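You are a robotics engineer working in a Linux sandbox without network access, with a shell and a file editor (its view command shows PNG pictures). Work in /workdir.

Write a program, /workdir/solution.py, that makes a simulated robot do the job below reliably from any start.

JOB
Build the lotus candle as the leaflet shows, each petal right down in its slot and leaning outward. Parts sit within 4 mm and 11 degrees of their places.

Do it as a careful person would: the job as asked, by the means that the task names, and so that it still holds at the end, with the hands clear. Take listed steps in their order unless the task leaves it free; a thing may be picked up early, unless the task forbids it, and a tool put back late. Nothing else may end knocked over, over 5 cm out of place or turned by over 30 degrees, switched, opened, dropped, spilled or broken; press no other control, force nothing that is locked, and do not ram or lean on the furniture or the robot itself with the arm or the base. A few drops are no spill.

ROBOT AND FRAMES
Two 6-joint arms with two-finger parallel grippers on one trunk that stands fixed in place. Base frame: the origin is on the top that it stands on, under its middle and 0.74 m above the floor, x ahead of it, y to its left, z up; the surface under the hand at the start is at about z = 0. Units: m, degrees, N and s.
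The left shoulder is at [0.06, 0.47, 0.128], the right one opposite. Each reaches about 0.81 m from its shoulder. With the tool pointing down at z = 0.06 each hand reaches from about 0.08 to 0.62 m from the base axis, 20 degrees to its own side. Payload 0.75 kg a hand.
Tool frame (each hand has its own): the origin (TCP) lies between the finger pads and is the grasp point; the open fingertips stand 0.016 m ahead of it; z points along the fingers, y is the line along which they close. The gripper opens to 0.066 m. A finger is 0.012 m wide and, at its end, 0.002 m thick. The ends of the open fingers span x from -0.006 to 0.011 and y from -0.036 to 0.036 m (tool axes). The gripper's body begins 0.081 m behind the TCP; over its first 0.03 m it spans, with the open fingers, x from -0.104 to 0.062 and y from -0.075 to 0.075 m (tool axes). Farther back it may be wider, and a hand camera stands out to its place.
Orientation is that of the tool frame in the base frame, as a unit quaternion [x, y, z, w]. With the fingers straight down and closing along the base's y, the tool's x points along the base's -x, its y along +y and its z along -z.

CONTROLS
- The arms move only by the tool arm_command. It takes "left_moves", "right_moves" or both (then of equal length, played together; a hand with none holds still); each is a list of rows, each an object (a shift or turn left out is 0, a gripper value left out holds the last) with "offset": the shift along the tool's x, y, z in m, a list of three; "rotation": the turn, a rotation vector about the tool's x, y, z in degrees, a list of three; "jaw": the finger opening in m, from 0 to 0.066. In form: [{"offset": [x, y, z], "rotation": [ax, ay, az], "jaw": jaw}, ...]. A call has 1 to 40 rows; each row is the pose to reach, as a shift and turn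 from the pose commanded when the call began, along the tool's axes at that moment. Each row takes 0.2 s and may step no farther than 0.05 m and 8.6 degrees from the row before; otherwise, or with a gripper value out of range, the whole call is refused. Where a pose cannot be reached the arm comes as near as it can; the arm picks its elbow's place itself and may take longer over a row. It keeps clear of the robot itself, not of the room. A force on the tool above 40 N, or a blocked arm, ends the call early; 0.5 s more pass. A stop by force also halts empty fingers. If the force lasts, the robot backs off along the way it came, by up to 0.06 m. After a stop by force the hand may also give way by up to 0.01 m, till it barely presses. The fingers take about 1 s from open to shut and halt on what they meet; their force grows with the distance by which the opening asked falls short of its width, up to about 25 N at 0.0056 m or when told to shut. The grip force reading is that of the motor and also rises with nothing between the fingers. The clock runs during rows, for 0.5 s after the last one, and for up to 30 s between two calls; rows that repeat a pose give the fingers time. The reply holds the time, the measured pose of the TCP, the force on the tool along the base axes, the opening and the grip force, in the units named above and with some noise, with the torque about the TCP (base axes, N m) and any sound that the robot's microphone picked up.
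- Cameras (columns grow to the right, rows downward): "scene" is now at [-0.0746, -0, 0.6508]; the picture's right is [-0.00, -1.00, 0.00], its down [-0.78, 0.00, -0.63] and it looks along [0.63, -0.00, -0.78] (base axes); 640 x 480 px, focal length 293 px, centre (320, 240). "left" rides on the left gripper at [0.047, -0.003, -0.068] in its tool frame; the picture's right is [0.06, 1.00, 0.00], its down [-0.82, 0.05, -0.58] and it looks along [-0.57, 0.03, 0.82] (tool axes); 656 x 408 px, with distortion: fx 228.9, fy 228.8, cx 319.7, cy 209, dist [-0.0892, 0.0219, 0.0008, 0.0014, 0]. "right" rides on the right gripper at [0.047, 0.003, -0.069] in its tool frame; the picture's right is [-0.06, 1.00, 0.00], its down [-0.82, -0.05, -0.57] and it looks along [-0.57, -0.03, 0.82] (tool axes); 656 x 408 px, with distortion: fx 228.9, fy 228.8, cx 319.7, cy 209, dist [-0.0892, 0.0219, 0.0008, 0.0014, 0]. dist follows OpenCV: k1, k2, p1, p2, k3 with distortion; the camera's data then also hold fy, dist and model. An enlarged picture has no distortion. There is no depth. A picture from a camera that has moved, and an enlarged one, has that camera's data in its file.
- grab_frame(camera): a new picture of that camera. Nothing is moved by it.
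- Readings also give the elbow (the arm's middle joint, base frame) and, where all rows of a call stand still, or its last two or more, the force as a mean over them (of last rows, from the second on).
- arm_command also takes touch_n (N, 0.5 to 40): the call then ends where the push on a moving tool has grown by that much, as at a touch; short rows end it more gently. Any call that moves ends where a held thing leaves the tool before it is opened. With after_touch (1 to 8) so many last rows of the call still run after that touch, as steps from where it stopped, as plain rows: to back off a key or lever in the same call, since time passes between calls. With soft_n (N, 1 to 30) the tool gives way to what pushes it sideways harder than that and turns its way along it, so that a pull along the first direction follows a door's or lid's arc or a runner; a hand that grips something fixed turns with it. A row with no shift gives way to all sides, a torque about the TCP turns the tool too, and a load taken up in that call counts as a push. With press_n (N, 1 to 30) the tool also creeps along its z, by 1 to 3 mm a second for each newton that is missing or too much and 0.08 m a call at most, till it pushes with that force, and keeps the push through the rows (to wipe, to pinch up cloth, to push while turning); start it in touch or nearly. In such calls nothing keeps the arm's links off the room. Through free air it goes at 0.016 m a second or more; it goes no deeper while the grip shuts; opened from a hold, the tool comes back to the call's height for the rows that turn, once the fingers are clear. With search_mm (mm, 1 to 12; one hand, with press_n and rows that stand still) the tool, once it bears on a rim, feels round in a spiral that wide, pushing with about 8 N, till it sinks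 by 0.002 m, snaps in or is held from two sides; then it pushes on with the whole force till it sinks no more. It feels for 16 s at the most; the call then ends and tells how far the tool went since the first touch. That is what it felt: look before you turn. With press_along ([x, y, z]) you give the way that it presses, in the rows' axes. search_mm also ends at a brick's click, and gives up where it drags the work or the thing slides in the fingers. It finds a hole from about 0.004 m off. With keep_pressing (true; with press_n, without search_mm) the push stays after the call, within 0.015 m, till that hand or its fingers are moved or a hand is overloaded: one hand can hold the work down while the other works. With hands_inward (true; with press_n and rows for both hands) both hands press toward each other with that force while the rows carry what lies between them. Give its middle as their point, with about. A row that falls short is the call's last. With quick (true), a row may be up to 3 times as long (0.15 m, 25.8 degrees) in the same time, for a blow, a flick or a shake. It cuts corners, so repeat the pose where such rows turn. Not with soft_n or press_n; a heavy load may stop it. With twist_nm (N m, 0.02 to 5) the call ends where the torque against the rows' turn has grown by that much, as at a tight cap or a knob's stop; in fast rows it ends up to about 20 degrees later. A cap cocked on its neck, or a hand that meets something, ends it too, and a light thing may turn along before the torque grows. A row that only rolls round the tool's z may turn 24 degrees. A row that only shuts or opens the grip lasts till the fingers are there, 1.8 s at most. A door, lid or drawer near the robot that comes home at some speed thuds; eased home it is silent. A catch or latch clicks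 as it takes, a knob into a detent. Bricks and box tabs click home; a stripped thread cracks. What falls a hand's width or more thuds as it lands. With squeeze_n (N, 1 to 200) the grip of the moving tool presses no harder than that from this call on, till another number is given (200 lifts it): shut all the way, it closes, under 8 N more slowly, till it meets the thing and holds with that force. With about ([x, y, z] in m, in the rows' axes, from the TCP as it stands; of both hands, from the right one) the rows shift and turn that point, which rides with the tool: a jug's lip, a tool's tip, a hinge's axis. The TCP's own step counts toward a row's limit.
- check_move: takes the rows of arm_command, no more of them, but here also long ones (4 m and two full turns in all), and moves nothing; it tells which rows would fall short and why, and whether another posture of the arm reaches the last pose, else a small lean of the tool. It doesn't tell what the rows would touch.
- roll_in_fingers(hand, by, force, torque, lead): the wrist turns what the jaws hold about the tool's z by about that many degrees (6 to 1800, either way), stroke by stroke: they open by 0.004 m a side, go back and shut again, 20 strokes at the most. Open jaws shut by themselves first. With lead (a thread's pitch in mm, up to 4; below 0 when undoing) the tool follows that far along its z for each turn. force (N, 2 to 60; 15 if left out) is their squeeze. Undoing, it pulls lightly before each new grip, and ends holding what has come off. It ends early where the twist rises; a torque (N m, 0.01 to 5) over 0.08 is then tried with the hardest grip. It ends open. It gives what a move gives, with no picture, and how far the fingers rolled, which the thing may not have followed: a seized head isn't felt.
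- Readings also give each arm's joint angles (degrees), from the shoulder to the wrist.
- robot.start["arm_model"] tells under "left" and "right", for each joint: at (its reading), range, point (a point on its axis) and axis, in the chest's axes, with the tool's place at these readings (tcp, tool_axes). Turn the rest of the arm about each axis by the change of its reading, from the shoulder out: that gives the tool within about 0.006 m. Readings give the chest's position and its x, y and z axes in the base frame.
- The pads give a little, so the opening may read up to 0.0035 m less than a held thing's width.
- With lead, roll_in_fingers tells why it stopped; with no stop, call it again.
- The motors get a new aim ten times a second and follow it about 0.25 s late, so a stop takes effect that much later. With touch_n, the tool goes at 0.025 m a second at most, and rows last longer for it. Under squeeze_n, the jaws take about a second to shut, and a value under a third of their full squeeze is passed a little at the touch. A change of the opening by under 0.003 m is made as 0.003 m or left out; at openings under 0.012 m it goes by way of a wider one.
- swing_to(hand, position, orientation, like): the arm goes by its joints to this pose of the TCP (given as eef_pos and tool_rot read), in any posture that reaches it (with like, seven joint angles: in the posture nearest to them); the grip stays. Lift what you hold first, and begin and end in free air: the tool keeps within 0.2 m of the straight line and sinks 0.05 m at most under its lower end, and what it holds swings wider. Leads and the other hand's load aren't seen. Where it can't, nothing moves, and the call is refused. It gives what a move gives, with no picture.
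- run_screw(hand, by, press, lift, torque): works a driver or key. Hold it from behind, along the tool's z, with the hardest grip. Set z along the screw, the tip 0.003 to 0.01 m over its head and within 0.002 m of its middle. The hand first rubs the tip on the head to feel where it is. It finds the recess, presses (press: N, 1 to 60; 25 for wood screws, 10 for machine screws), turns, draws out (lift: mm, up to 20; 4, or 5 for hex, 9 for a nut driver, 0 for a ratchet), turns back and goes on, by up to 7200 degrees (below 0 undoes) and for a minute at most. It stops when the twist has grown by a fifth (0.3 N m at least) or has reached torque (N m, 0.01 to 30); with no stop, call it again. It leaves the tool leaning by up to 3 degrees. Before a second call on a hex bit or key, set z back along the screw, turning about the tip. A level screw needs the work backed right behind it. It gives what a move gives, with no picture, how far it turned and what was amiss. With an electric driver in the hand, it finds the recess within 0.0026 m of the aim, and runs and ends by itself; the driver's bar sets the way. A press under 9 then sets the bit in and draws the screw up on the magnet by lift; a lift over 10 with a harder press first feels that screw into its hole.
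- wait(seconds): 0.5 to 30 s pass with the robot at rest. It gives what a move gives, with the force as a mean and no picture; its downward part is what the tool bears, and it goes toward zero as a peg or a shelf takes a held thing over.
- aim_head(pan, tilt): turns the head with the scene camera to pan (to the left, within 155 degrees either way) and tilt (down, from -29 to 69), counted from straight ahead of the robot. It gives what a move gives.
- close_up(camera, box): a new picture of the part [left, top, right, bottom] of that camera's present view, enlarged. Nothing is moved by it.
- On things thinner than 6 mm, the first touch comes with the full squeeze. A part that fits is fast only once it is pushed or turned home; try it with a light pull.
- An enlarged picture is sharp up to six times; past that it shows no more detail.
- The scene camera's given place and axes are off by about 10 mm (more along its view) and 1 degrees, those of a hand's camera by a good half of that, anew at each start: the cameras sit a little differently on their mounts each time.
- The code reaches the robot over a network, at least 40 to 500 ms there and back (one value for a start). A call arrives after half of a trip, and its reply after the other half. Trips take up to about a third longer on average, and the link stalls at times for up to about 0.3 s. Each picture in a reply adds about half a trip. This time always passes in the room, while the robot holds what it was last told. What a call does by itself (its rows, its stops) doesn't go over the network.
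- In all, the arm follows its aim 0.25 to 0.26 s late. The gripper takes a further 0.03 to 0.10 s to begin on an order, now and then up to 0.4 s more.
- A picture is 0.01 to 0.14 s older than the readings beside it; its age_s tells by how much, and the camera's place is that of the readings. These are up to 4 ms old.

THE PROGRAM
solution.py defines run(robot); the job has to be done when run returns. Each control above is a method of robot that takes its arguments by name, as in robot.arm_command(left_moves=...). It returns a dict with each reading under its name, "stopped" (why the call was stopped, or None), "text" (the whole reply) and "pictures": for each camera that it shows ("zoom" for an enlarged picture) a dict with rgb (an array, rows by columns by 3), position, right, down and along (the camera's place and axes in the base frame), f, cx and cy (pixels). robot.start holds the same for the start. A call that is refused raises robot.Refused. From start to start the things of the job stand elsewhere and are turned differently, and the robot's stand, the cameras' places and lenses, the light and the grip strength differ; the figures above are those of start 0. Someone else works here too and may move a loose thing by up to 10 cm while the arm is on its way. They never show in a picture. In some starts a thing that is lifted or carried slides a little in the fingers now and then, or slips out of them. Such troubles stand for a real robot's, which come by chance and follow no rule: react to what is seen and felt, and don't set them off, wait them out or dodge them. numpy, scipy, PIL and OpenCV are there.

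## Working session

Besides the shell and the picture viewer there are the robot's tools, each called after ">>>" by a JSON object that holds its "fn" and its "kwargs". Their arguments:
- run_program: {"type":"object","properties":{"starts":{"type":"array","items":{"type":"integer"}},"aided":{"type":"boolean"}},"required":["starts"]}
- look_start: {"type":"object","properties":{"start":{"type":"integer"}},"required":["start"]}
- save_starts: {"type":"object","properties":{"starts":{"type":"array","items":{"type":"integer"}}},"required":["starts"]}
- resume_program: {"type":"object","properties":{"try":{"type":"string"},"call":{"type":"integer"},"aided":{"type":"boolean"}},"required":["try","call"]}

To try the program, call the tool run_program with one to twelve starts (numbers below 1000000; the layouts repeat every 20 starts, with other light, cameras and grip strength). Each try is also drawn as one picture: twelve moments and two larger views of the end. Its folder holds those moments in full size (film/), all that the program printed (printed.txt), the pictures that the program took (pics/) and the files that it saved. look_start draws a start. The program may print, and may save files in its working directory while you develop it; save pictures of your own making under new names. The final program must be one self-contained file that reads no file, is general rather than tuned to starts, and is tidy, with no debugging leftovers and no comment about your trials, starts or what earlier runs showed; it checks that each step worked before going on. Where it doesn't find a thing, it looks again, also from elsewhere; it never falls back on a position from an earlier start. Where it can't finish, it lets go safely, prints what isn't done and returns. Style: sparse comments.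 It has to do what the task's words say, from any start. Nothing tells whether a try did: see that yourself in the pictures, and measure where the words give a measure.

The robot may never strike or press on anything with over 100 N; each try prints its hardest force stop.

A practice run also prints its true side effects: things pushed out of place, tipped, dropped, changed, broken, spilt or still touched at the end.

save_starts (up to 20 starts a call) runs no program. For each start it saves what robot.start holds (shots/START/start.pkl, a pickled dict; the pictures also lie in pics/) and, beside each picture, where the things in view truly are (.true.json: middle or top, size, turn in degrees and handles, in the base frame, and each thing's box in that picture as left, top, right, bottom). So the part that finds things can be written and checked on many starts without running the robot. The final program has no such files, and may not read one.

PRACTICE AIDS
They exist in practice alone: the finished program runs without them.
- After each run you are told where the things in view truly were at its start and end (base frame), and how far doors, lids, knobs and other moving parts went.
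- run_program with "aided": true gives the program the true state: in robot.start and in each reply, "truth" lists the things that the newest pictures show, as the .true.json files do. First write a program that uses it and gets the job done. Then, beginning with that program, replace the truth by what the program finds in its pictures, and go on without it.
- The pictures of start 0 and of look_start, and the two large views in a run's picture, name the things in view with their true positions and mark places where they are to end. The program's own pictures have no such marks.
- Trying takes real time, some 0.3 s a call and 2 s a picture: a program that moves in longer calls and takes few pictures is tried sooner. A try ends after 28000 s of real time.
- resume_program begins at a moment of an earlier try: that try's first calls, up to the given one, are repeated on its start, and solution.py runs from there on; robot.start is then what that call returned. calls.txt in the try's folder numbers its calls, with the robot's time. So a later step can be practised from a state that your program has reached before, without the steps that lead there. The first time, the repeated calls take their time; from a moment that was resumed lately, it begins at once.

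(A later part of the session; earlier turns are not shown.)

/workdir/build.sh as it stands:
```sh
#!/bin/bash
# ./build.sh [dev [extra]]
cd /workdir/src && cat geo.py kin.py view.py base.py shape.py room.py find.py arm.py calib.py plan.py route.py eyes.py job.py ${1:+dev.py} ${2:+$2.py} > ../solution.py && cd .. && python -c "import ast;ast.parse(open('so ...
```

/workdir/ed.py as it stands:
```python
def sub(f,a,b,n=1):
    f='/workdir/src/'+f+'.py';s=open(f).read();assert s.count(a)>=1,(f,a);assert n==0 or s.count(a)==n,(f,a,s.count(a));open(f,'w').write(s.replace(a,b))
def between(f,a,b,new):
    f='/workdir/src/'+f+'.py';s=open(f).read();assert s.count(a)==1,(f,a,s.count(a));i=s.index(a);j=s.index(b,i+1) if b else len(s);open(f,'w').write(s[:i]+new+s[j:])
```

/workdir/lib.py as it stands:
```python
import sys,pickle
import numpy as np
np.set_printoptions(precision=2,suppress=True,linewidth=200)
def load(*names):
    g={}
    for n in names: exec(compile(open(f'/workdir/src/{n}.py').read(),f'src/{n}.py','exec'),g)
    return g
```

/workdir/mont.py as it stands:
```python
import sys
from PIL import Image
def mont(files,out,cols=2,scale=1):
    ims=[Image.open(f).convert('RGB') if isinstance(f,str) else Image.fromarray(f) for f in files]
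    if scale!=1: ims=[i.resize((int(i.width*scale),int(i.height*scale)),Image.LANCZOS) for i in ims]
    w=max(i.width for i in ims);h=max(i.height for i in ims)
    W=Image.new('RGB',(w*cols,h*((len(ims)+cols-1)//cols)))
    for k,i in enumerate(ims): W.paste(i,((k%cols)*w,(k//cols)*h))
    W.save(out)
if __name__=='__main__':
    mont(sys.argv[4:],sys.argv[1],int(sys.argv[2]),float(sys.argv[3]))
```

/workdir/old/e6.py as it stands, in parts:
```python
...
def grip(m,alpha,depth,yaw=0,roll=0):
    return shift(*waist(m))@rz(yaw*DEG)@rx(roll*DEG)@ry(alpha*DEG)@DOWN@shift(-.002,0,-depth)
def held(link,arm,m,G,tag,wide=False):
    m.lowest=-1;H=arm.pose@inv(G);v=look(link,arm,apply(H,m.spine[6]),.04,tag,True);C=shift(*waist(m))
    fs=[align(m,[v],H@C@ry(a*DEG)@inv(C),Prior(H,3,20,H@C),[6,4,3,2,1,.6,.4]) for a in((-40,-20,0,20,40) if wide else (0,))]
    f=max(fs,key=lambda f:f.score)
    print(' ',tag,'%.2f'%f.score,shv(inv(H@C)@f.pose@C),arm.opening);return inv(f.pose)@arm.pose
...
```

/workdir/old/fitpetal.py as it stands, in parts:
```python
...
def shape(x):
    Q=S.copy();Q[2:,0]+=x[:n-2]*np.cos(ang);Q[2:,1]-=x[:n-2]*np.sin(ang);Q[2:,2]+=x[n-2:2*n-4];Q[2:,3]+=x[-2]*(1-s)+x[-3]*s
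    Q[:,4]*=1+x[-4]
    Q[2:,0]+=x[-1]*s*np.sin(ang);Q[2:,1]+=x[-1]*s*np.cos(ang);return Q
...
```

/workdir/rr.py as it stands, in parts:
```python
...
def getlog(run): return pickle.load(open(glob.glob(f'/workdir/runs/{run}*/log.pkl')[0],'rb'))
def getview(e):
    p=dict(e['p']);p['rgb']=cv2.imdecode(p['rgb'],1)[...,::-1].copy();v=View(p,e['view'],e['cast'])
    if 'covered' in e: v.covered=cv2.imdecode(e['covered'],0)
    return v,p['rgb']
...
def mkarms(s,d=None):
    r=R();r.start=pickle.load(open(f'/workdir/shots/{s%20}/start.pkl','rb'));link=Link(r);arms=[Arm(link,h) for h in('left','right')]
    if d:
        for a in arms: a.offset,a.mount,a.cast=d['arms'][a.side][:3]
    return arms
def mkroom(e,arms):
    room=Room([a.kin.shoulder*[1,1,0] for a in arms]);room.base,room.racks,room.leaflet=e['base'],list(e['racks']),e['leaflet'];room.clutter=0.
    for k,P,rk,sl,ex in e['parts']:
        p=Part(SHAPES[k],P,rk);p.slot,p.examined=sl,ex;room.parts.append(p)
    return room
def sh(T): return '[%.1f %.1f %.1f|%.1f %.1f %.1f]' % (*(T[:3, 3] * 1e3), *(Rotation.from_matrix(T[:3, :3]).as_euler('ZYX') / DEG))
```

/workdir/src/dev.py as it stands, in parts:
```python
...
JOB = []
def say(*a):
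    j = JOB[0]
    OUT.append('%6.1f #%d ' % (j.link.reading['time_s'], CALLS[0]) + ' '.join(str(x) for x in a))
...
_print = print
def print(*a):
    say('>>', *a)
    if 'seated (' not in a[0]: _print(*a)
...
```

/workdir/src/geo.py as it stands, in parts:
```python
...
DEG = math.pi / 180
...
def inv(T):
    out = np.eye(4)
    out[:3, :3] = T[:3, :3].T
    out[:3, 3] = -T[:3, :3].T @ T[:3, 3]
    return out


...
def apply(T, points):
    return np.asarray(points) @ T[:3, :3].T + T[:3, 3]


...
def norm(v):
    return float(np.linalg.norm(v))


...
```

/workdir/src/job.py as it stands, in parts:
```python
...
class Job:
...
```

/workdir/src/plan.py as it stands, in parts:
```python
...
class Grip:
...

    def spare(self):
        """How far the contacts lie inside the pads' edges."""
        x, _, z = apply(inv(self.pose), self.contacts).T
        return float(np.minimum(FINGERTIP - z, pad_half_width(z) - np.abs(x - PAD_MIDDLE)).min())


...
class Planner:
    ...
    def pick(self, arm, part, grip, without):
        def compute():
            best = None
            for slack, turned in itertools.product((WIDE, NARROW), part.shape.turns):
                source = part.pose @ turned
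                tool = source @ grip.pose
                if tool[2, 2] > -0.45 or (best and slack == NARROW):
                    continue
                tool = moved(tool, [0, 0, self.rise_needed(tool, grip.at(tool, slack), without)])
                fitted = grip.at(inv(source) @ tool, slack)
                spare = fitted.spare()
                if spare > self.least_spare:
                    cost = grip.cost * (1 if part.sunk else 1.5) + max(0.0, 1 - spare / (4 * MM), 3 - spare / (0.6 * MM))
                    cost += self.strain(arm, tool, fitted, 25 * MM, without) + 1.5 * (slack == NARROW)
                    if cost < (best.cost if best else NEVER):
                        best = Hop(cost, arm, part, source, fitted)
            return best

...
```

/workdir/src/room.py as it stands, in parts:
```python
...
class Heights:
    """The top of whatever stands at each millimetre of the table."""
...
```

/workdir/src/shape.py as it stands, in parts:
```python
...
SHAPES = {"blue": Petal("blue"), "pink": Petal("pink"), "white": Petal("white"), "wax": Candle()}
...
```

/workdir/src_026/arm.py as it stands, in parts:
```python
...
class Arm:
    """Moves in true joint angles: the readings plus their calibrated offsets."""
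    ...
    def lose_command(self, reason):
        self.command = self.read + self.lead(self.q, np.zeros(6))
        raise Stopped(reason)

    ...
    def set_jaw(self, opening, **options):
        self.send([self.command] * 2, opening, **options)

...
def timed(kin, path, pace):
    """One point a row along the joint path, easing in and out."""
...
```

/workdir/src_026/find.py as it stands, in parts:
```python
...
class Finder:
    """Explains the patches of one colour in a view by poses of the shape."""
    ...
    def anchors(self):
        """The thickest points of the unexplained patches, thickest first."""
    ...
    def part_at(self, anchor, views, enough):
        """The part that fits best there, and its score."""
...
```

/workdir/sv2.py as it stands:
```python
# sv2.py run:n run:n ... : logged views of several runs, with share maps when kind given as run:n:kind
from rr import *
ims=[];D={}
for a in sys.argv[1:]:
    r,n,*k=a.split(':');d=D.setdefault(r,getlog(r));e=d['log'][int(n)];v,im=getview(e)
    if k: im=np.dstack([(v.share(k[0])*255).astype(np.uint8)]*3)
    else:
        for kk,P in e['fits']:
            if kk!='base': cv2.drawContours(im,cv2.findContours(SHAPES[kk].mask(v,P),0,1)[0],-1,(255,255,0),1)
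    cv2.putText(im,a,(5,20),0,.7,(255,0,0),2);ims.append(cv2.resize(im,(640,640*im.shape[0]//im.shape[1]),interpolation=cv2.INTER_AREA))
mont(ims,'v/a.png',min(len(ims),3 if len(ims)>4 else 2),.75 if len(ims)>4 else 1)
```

View /workdir/v/a.png

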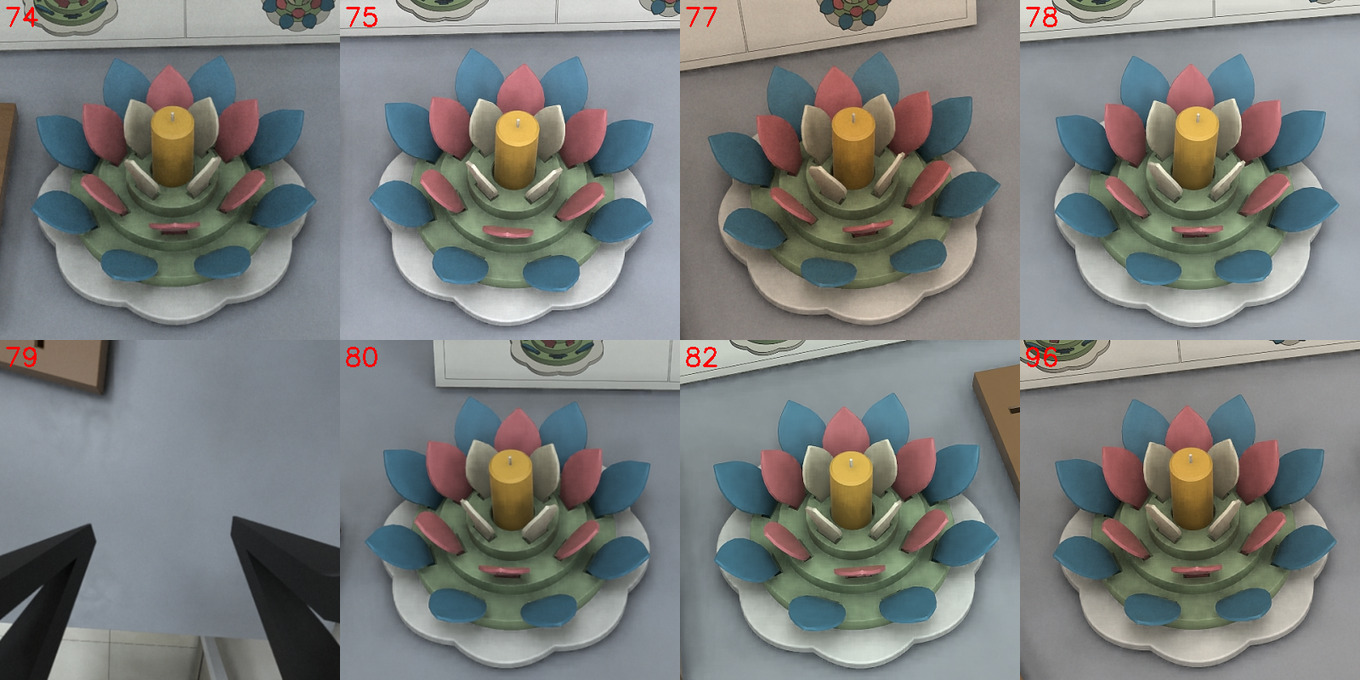

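```bash
cd /workdir && python sv2.py 033_start79:205 033_start79:206 033_start79:212 033_start79:213 033_start79:214 033_start79:223 033_start79:224 033_start79:225 033_start79:236; sed -n 412,446p runs/033_start79/dev.txt | cut -c1-160
```

```text
1235.8 #567 plan 63s w31 right L [128.2 -75.0 16.1|43.3 73.0 -91.8]->('table', ('wax', 0)) p-130 k0.0 c20.1 open13
1235.8 #567 plan 58s w31 right L [128.2 -75.0 16.1|43.3 73.0 -91.8]->('table', ('wax', 0)) p-130 k0.0 c20.1 open13
1271.7 #569   v205 part 1.00 n59 [0.9 0.5 -0.3|-0.0 -0.6 -0.0]
1277.3 #572   jaw 0.0 -> 29.2
1279.6 #574   v206 part 0.96 n70 [0.4 -1.6 -1.1|1.7 0.5 -1.3]
1279.6 #574 lay [140.2 91.0 16.0|150.0 90.0 0.0]
1312.1 #575 CALL arm_command stopped in row 5 (right hand): the held thing left the tool; the commanded pose is now the measured one []
1312.1 #575 >> Trouble: stopped in row 5 (right hand): the held thing left the tool; the commanded pose is now the measured one
1312.1 #575 recover 
1321.4 #584   v208 base 0.87 n1082 [0.7 0.1 -0.9|0.1 -0.3 0.1]
1321.4 #585 survey 1s v209 2 waL(110,16) seated 18
1321.4 #585 examine 
1336.8 #589    part_at 0.96
1336.8 #589    wick v210 5.0 [98.8 22.1 15.5|64.0 78.7 89.4]
1336.8 #589    wick v211 5.0 [98.8 22.1 15.5|64.0 78.7 89.4]
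1336.8 #589    wick v210 5.0 [162.6 -8.3 15.6|64.0 78.7 -90.6]
1336.8 #589    wick v211 129.6 [162.6 -8.3 15.6|64.0 78.7 -90.6]
1336.8 #589 identify 1s [210, 211] ('[162.6 -8.3 15.6|64.0 78.7 -90.6]', False)
1336.8 #589 plan 66s w31 left L [162.6 -8.3 15.6|-115.3 56.3 90.2]->('table', ('wax', 0)) p-90 k0.0 c20.1 open13
1336.8 #589 plan 31s w31 left L [162.6 -8.3 15.6|-115.4 41.3 90.1]->('table', ('wax', 0)) p-70 k0.0 c0.8 open13
1376.7 #592   v212 part 0.82 n50 [1.6 0.4 0.2|-0.1 -0.2 -0.0]
1381.2 #594   glide miss [ 0.7 -2.3  2.3]
1385.4 #597   jaw 0.0 -> 28.1
1387.4 #599   v213 part 0.46 n74 [1.4 8.2 -4.7|-1.6 -4.9 -0.3]
1387.4 #599   v213 part 0.20 n74 [-0.2 6.0 1.4|-2.7 12.8 0.5]
1387.4 #599   v213 part 0.18 n73 [1.3 3.4 -4.5|3.9 -7.0 -0.4]
1387.4 #599   v213 part 0.13 n74 [0.3 1.7 1.1|-1.9 39.3 0.4]
1387.4 #599   v213 part 0.01 n73 [0.1 0.6 0.2|2.5 -40.2 0.9]
1387.4 #599   v213 part 0.04 n70 [-0.2 -0.1 -0.6|-0.7 56.0 0.2]
1387.4 #599   v213 part 0.01 n67 [0.1 0.6 0.2|2.1 -65.1 1.3]
1387.4 #599   v213 part 0.04 n26 [0.2 -0.6 -0.5|-2.2 80.2 1.4]
1387.4 #599   v213 part 0.03 n27 [0.1 -0.4 -0.2|0.5 -90.7 0.2]
1387.4 #599 lay [120.0 60.0 0.5|-120.0 0.0 0.0]
1421.3 #600 CALL arm_command stopped in row 12 (left hand): the held thing left the tool; the commanded pose is now the measured one ['heard: thud']
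1421.3 #600 >> Trouble: stopped in row 12 (left hand): the held thing left the tool; the commanded pose is now the measured one
```

View /workdir/v/a.png

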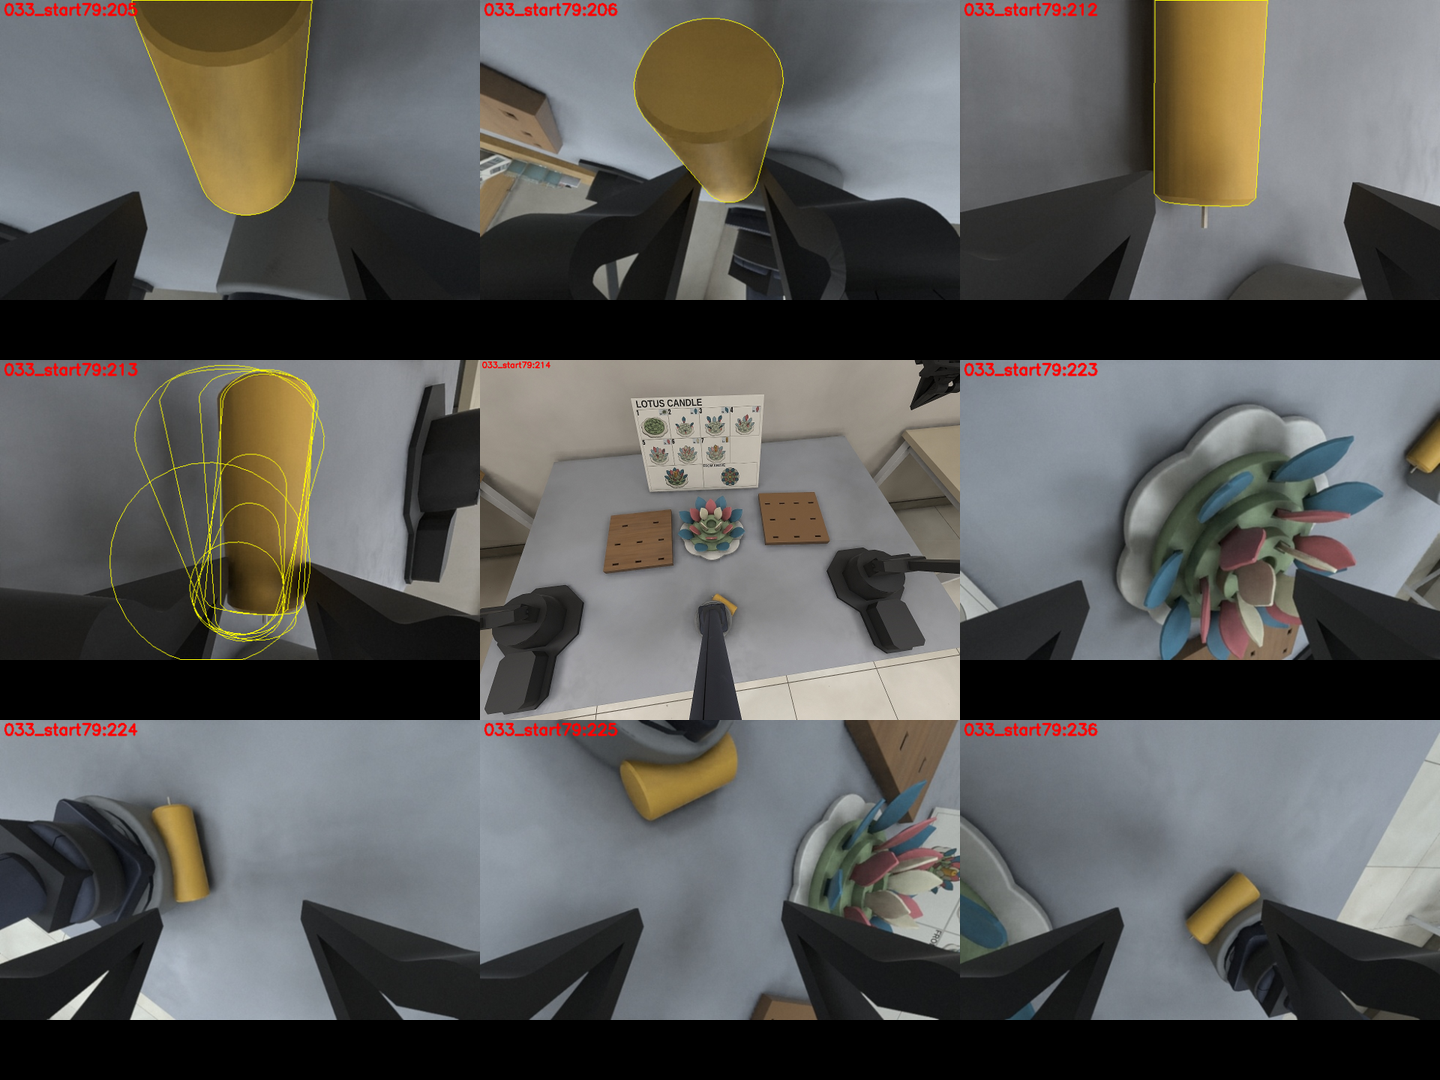

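View /workdir/runs/033_start79/film.png

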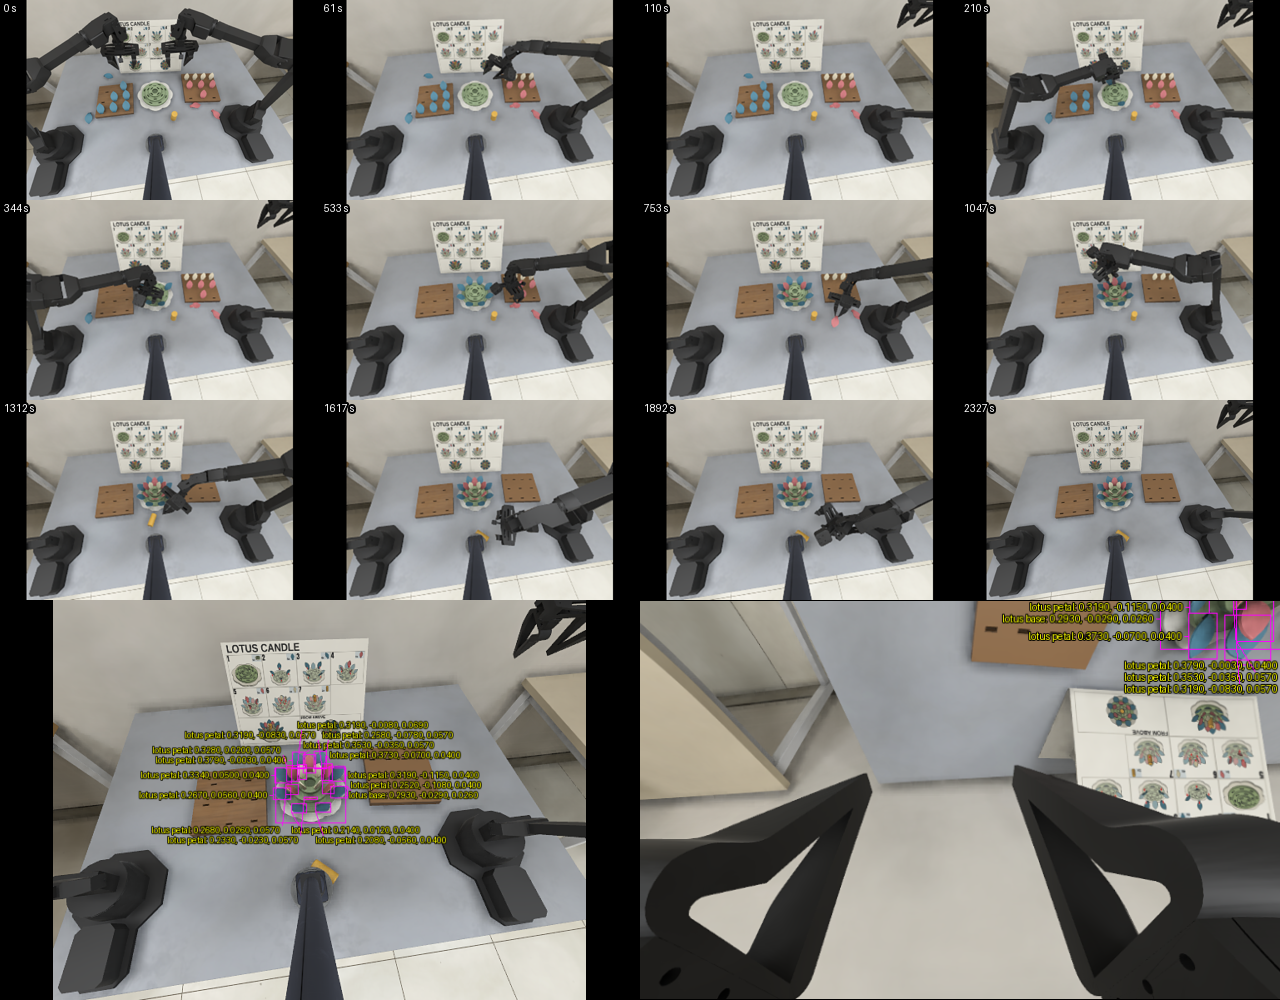

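```bash
cd /workdir && for f in runs/0{21,22,23,25,26,28,33}_*/dev.txt; do grep -B3 -H "CALL.*left the tool" $f | sed -E 's/runs.//; s/.dev.txt.//; s/; the commanded pose is now the measured one//; s/stopped in //; s/the held thing left the tool/LEFT/' | cut -c1-120 | grep -v "^--" | tail -n 40 | awk '{a[NR]=$0} END{for(i=1;i<=NR;i++) if (a[i] ~ /LEFT/) print a[i-1] " || " a[i]}' | sed -E 's/\[[^]]*\|[^]]*\]//g' | cut -c1-200; done; echo; grep -B6 -A4 "out of the right arm's reach" runs/033_start96/dev.txt | cut -c1-170;  grep -B6 -A4 "fell short" runs/033_start82/dev.txt | cut -c1-170
```

```text
022_start9 163.4 #72 seat ('blue', 0) || 022_start9 165.7 #73 CALL arm_command row 5 (right hand): LEFT []
023_start36 869.7 #453 seat ('white', 3) || 023_start36 873.7 #454 CALL arm_command row 13 (right hand): LEFT []
025_start41 443.5 #211   glide miss [ 1.4 -1.8  2.6] || 025_start41 448.3 #214 CALL arm_command row 4 (left hand): LEFT []
026_start56 336.9 #165   v62 base 0.88 n122  || 026_start56 341.4 #167 CALL arm_command row 8 (left hand): LEFT []
026_start56 570.7 #278   jaw 0.0 -> 36.6 || 026_start56 572.9 #279 CALL arm_command row 4 (right hand): LEFT []
026_start571703.9 #759 lay  || 026_start571714.1 #760 CALL arm_command row 28 (right hand): LEFT ['heard: thud']
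026_start573372.8 #1381   jaw 0.0 -> 30.4 || 026_start573375.9 #1382 CALL arm_command row 6 (right hand): LEFT []
026_start573596.2 #1459 upend  || 026_start573603.3 #1460 CALL arm_command row 25 (right hand): LEFT ['heard: thud']
028_start65 990.6 #438 seat ('white', 0) || 028_start65 995.7 #439 CALL arm_command row 14 (right hand): LEFT []
028_start67 617.8 #340 seat ('pink', 0) || 028_start67 621.4 #341 CALL arm_command row 12 (right hand): LEFT ['heard: thud']
028_start671117.4 #552 lay  || 028_start671125.2 #553 CALL arm_command row 6 (right hand): LEFT []
028_start76 286.3 #147 seat ('blue', 4) || 028_start76 290.5 #148 CALL arm_command row 13 (left hand): LEFT ['heard: thud']
033_start79 776.5 #341 seat ('pink', 0) || 033_start79 785.2 #342 CALL arm_command row 34 (right hand): LEFT ['heard: thud']
033_start791279.6 #574 lay  || 033_start791312.1 #575 CALL arm_command row 5 (right hand): LEFT []
033_start791387.4 #599 lay  || 033_start791421.3 #600 CALL arm_command row 12 (left hand): LEFT ['heard: thud']
033_start961062.0 #555 seat ('wax', 0) || 033_start961064.5 #556 CALL arm_command row 5 (right hand): LEFT []

 437.1 #220   glide miss [ 0.1 -1.  -3.2]
 437.1 #221   v76 part 0.89 n82 [0.3 -0.2 -0.2|-0.5 0.1 0.1]
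 437.1 #221 seat ('blue', 5)
 442.0 #223   v77 part 0.95 n80 [0.1 0.2 0.3|-2.4 0.1 3.2]
 442.0 #224   v78 base 0.00 n0 [-4.9 3.7 0.0|0.0 0.0 0.0]
 442.0 #225   v79 base 0.87 n636 [0.7 -0.1 -0.6|-0.0 -0.3 -0.0]
 442.0 #225 >> Trouble: out of the right arm's reach
 442.0 #225 recover 
 445.1 #227 lay [60.4 -146.1 3.0|-60.0 53.9 -0.0]
 451.9 #229   v80 part 0.89 n80 [0.2 -0.0 -0.2|-0.0 0.0 0.1]
 456.8 #231   jaw 54.0 -> 53.8
 893.1 #411   sits True [0.0 -0.4 0.2|-0.1 2.4 -0.2]
 893.1 #411 >> The pink petal is seated (13 of 19).
 893.1 #411 plan 5s w37 right L [119.0 -333.6 2.0|-21.8 67.5 0.3]->('pink', 2) p-40 k0.3 c6.8 open13
 908.0 #414 CALL check_move None ['every row is in reach']
 911.5 #416   v143 part 1.00 n86 [0.0 0.4 -0.5|-0.1 -0.2 -0.1]
 914.5 #417 CALL arm_command None ["right hand out of reach, approached as far as the arm can: row 7 (row 7: the arm would meet the robot's body; short by 0.004 m and 0.0
 914.5 #417 >> Trouble: the right arm fell short
 914.5 #417 recover 
 924.0 #426   v145 base 0.86 n916 [0.3 -0.0 -0.4|0.1 -0.1 -0.0]
 924.0 #427 survey 1s v146 2 piL(155,-348) whR(413,-255) whR(415,-308) whR(417,-360) whR(419,-413) waL(122,-109) seated 13
 924.0 #427 examine 
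```

```bash
cd /workdir && cat > t44.py <<'E'
from rr import *
d=getlog('033_start79')
for n in (212,213):
    e=d['log'][n]; print(n,e['call'],sh(e['tool']),e['opening'])
    for k,P in e['fits'][:1]:
        print('  axis in tool', np.round(apply(inv(e['tool'])@P,[[0,0,0],[0,0,.058]])*1e3,1))
for m in d['moves']:
    if 588<m['call']<600: print(m['call'],np.round(m['goal']/DEG,1),np.round((m.get('end',m['goal'])-m['goal'])/DEG,2))
E
python t44.py; sed -n 588,600p runs/033_start79/calls.txt | cut -c1-200
```

```text
212 592 [107.0 50.0 57.2|-10.3 -13.1 129.3] 0.044
  axis in tool [[ 53.3 -12.5  73.2]
 [ -1.2 -12.2  53.4]]
213 599 [107.2 19.6 50.9|-10.2 -12.8 129.4] 0.0281
  axis in tool [[54.8 -3.1 39.7]
 [ 2.3 -1.5 15.1]]
589 [ 79.8   5.6 138.4 153.2  17.1  92.9] [ 0.15 -0.18 -0.45 -0.93 -0.33  1.08]
592 [ 81.   14.5 132.2 158.8  19.2  88. ] [-0.    0.07 -0.34 -0.21 -0.24  0.32]
593 [ 81.   14.5 132.2 158.8  19.2  88. ] [ 0.06 -0.02 -0.28  0.9   0.13 -0.68]
594 [ 81.   14.5 132.2 158.8  19.2  88. ] [-0.04 -0.03 -0.17  0.2  -0.17  0.02]
595 [ 81.   14.5 132.2 158.8  19.2  88. ] [ 0.01 -0.03 -0.03  0.69  0.16 -0.58]
597 [ 81.   10.6 131.6 153.3  15.2  93.9] [-0.    0.02  0.05 -0.38  0.11  0.41]
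599 [  57.4    6.1  133.3   93.9   52.8 -136.1] [0. 0. 0. 0. 0. 0.]
588 1336.8 s arm_command
589 1337.0 s close_up
590 1373.8 s arm_command
591 1376.7 s arm_command
592 1376.9 s close_up
593 1379.7 s arm_command
594 1381.2 s arm_command
595 1382.7 s arm_command
596 1384.1 s arm_command
597 1385.4 s arm_command
598 1387.4 s arm_command
599 1387.6 s close_up
600 1421.3 s arm_command
```

```bash
cd /workdir && python - <<'E'
from ed import *
sub('plan','''    def spare(self):''','''    def off_centre(self):
        return abs(apply(inv(self.pose), self.contacts)[:, 1].mean())

    def spare(self):''')
sub('plan','''                if spare > self.least_spare:''','''                if spare > self.least_spare and fitted.off_centre() < 0.3 * slack:''')
E
cat > t44.py <<'E'
from rr import *
d=getlog('033_start79'); arms=mkarms(79,d)
e=d['log'][224]; room=mkroom(e,arms); room.parts=[p for p in room.parts if p.slot]
views=[getview(d['log'][n])[0] for n in (224,225)]
f=Finder(views[0],SHAPES['wax'],room,room.parts)
f.floor=Heights(); f.tops=Heights()
for a in f.anchors():
    p,s=f.part_at(a,views,.85); print(s,sh(p.pose), np.linalg.norm(apply(p.pose,np.outer(np.linspace(0,.07,8),[0,0,1]))[:,:2],axis=1))
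E
python t44.py
```

```text
Traceback (most recent call last):
  File "/workdir/t44.py", line 3, in <module>
    e=d['log'][224]; room=mkroom(e,arms); room.parts=[p for p in room.parts if p.slot]
                          ~~~~~~^^^^^^^^
  File "/workdir/rr.py", line 18, in mkroom
    room=Room([a.kin.shoulder*[1,1,0] for a in arms]);room.base,room.racks,room.leaflet=e['base'],list(e['racks']),e['leaflet'];room.clutter=0.
                                                                                        ~^^^^^^^^
KeyError: 'base'
```

```bash
cd /workdir && sed -i "s/room=mkroom(e,arms)/room=mkroom(e['room'],arms)/" t44.py && python t44.py
```

```text
0.584275881833926 [15.3 -62.3 12.7|50.6 89.1 3.0] [0.06 0.06 0.06 0.05 0.05 0.06 0.06 0.06]
```

```bash
cd /workdir && cat > src/x1.py <<'E'


# ---- experiment: let parts fall on the way
_follow = Arm.follow
X = {}
def xfollow(self, *legs, **k):
    j = JOB[0]
    if not X:
        rng = X['rng'] = np.random.default_rng(int(abs(sum(j.link.robot.start['left_eef_pos'])) * 1e6) + int(j.link.robot.start['pictures']['scene']['rgb'].sum()))
        X['at'] = {int(n) for n in (rng.integers(0, 8), rng.integers(8, 11), rng.integers(11, 14), rng.integers(14, 18))}
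    n = len(j.room.seated)
    if j.held and j.held.arm is self and j.seating_now and n in X['at']:
        X['at'].remove(n); j.seating_now = False
        pts = []
        for path, pace in legs: pts += timed(self.kin, [pts[-1] if pts else self.q] + list(path), pace)
        rows = min(max(int(len(pts) * X['rng'].uniform(.15, 1.1)), 1), len(pts))
        _follow(self, (pts[:rows], min(l[1] for l in legs)))
        P = self.pose @ inv(j.held.grip.pose)
        _print('DROP', j.held.part.shape.kind, n, np.round(P[:3, 3] * 1e3), 'from base %.0f' % (norm((P - j.room.base)[:2, 3]) * 1e3))
        say('DROP'); self.set_jaw(j.held.grip.opening); self.set_jaw(0.0)
        self.lose_command('dropped')
    return _follow(self, *legs, **k)
Arm.follow = xfollow
Job.seating_now = None
_seat = Job.seat
def xseat(self, *a):
    self.seating_now = True
    try: return _seat(self, *a)
    finally: self.seating_now = None
Job.seat = xseat
E
./build.sh dev x1; cp -r src src_034
```

```text
2778 solution.py
```

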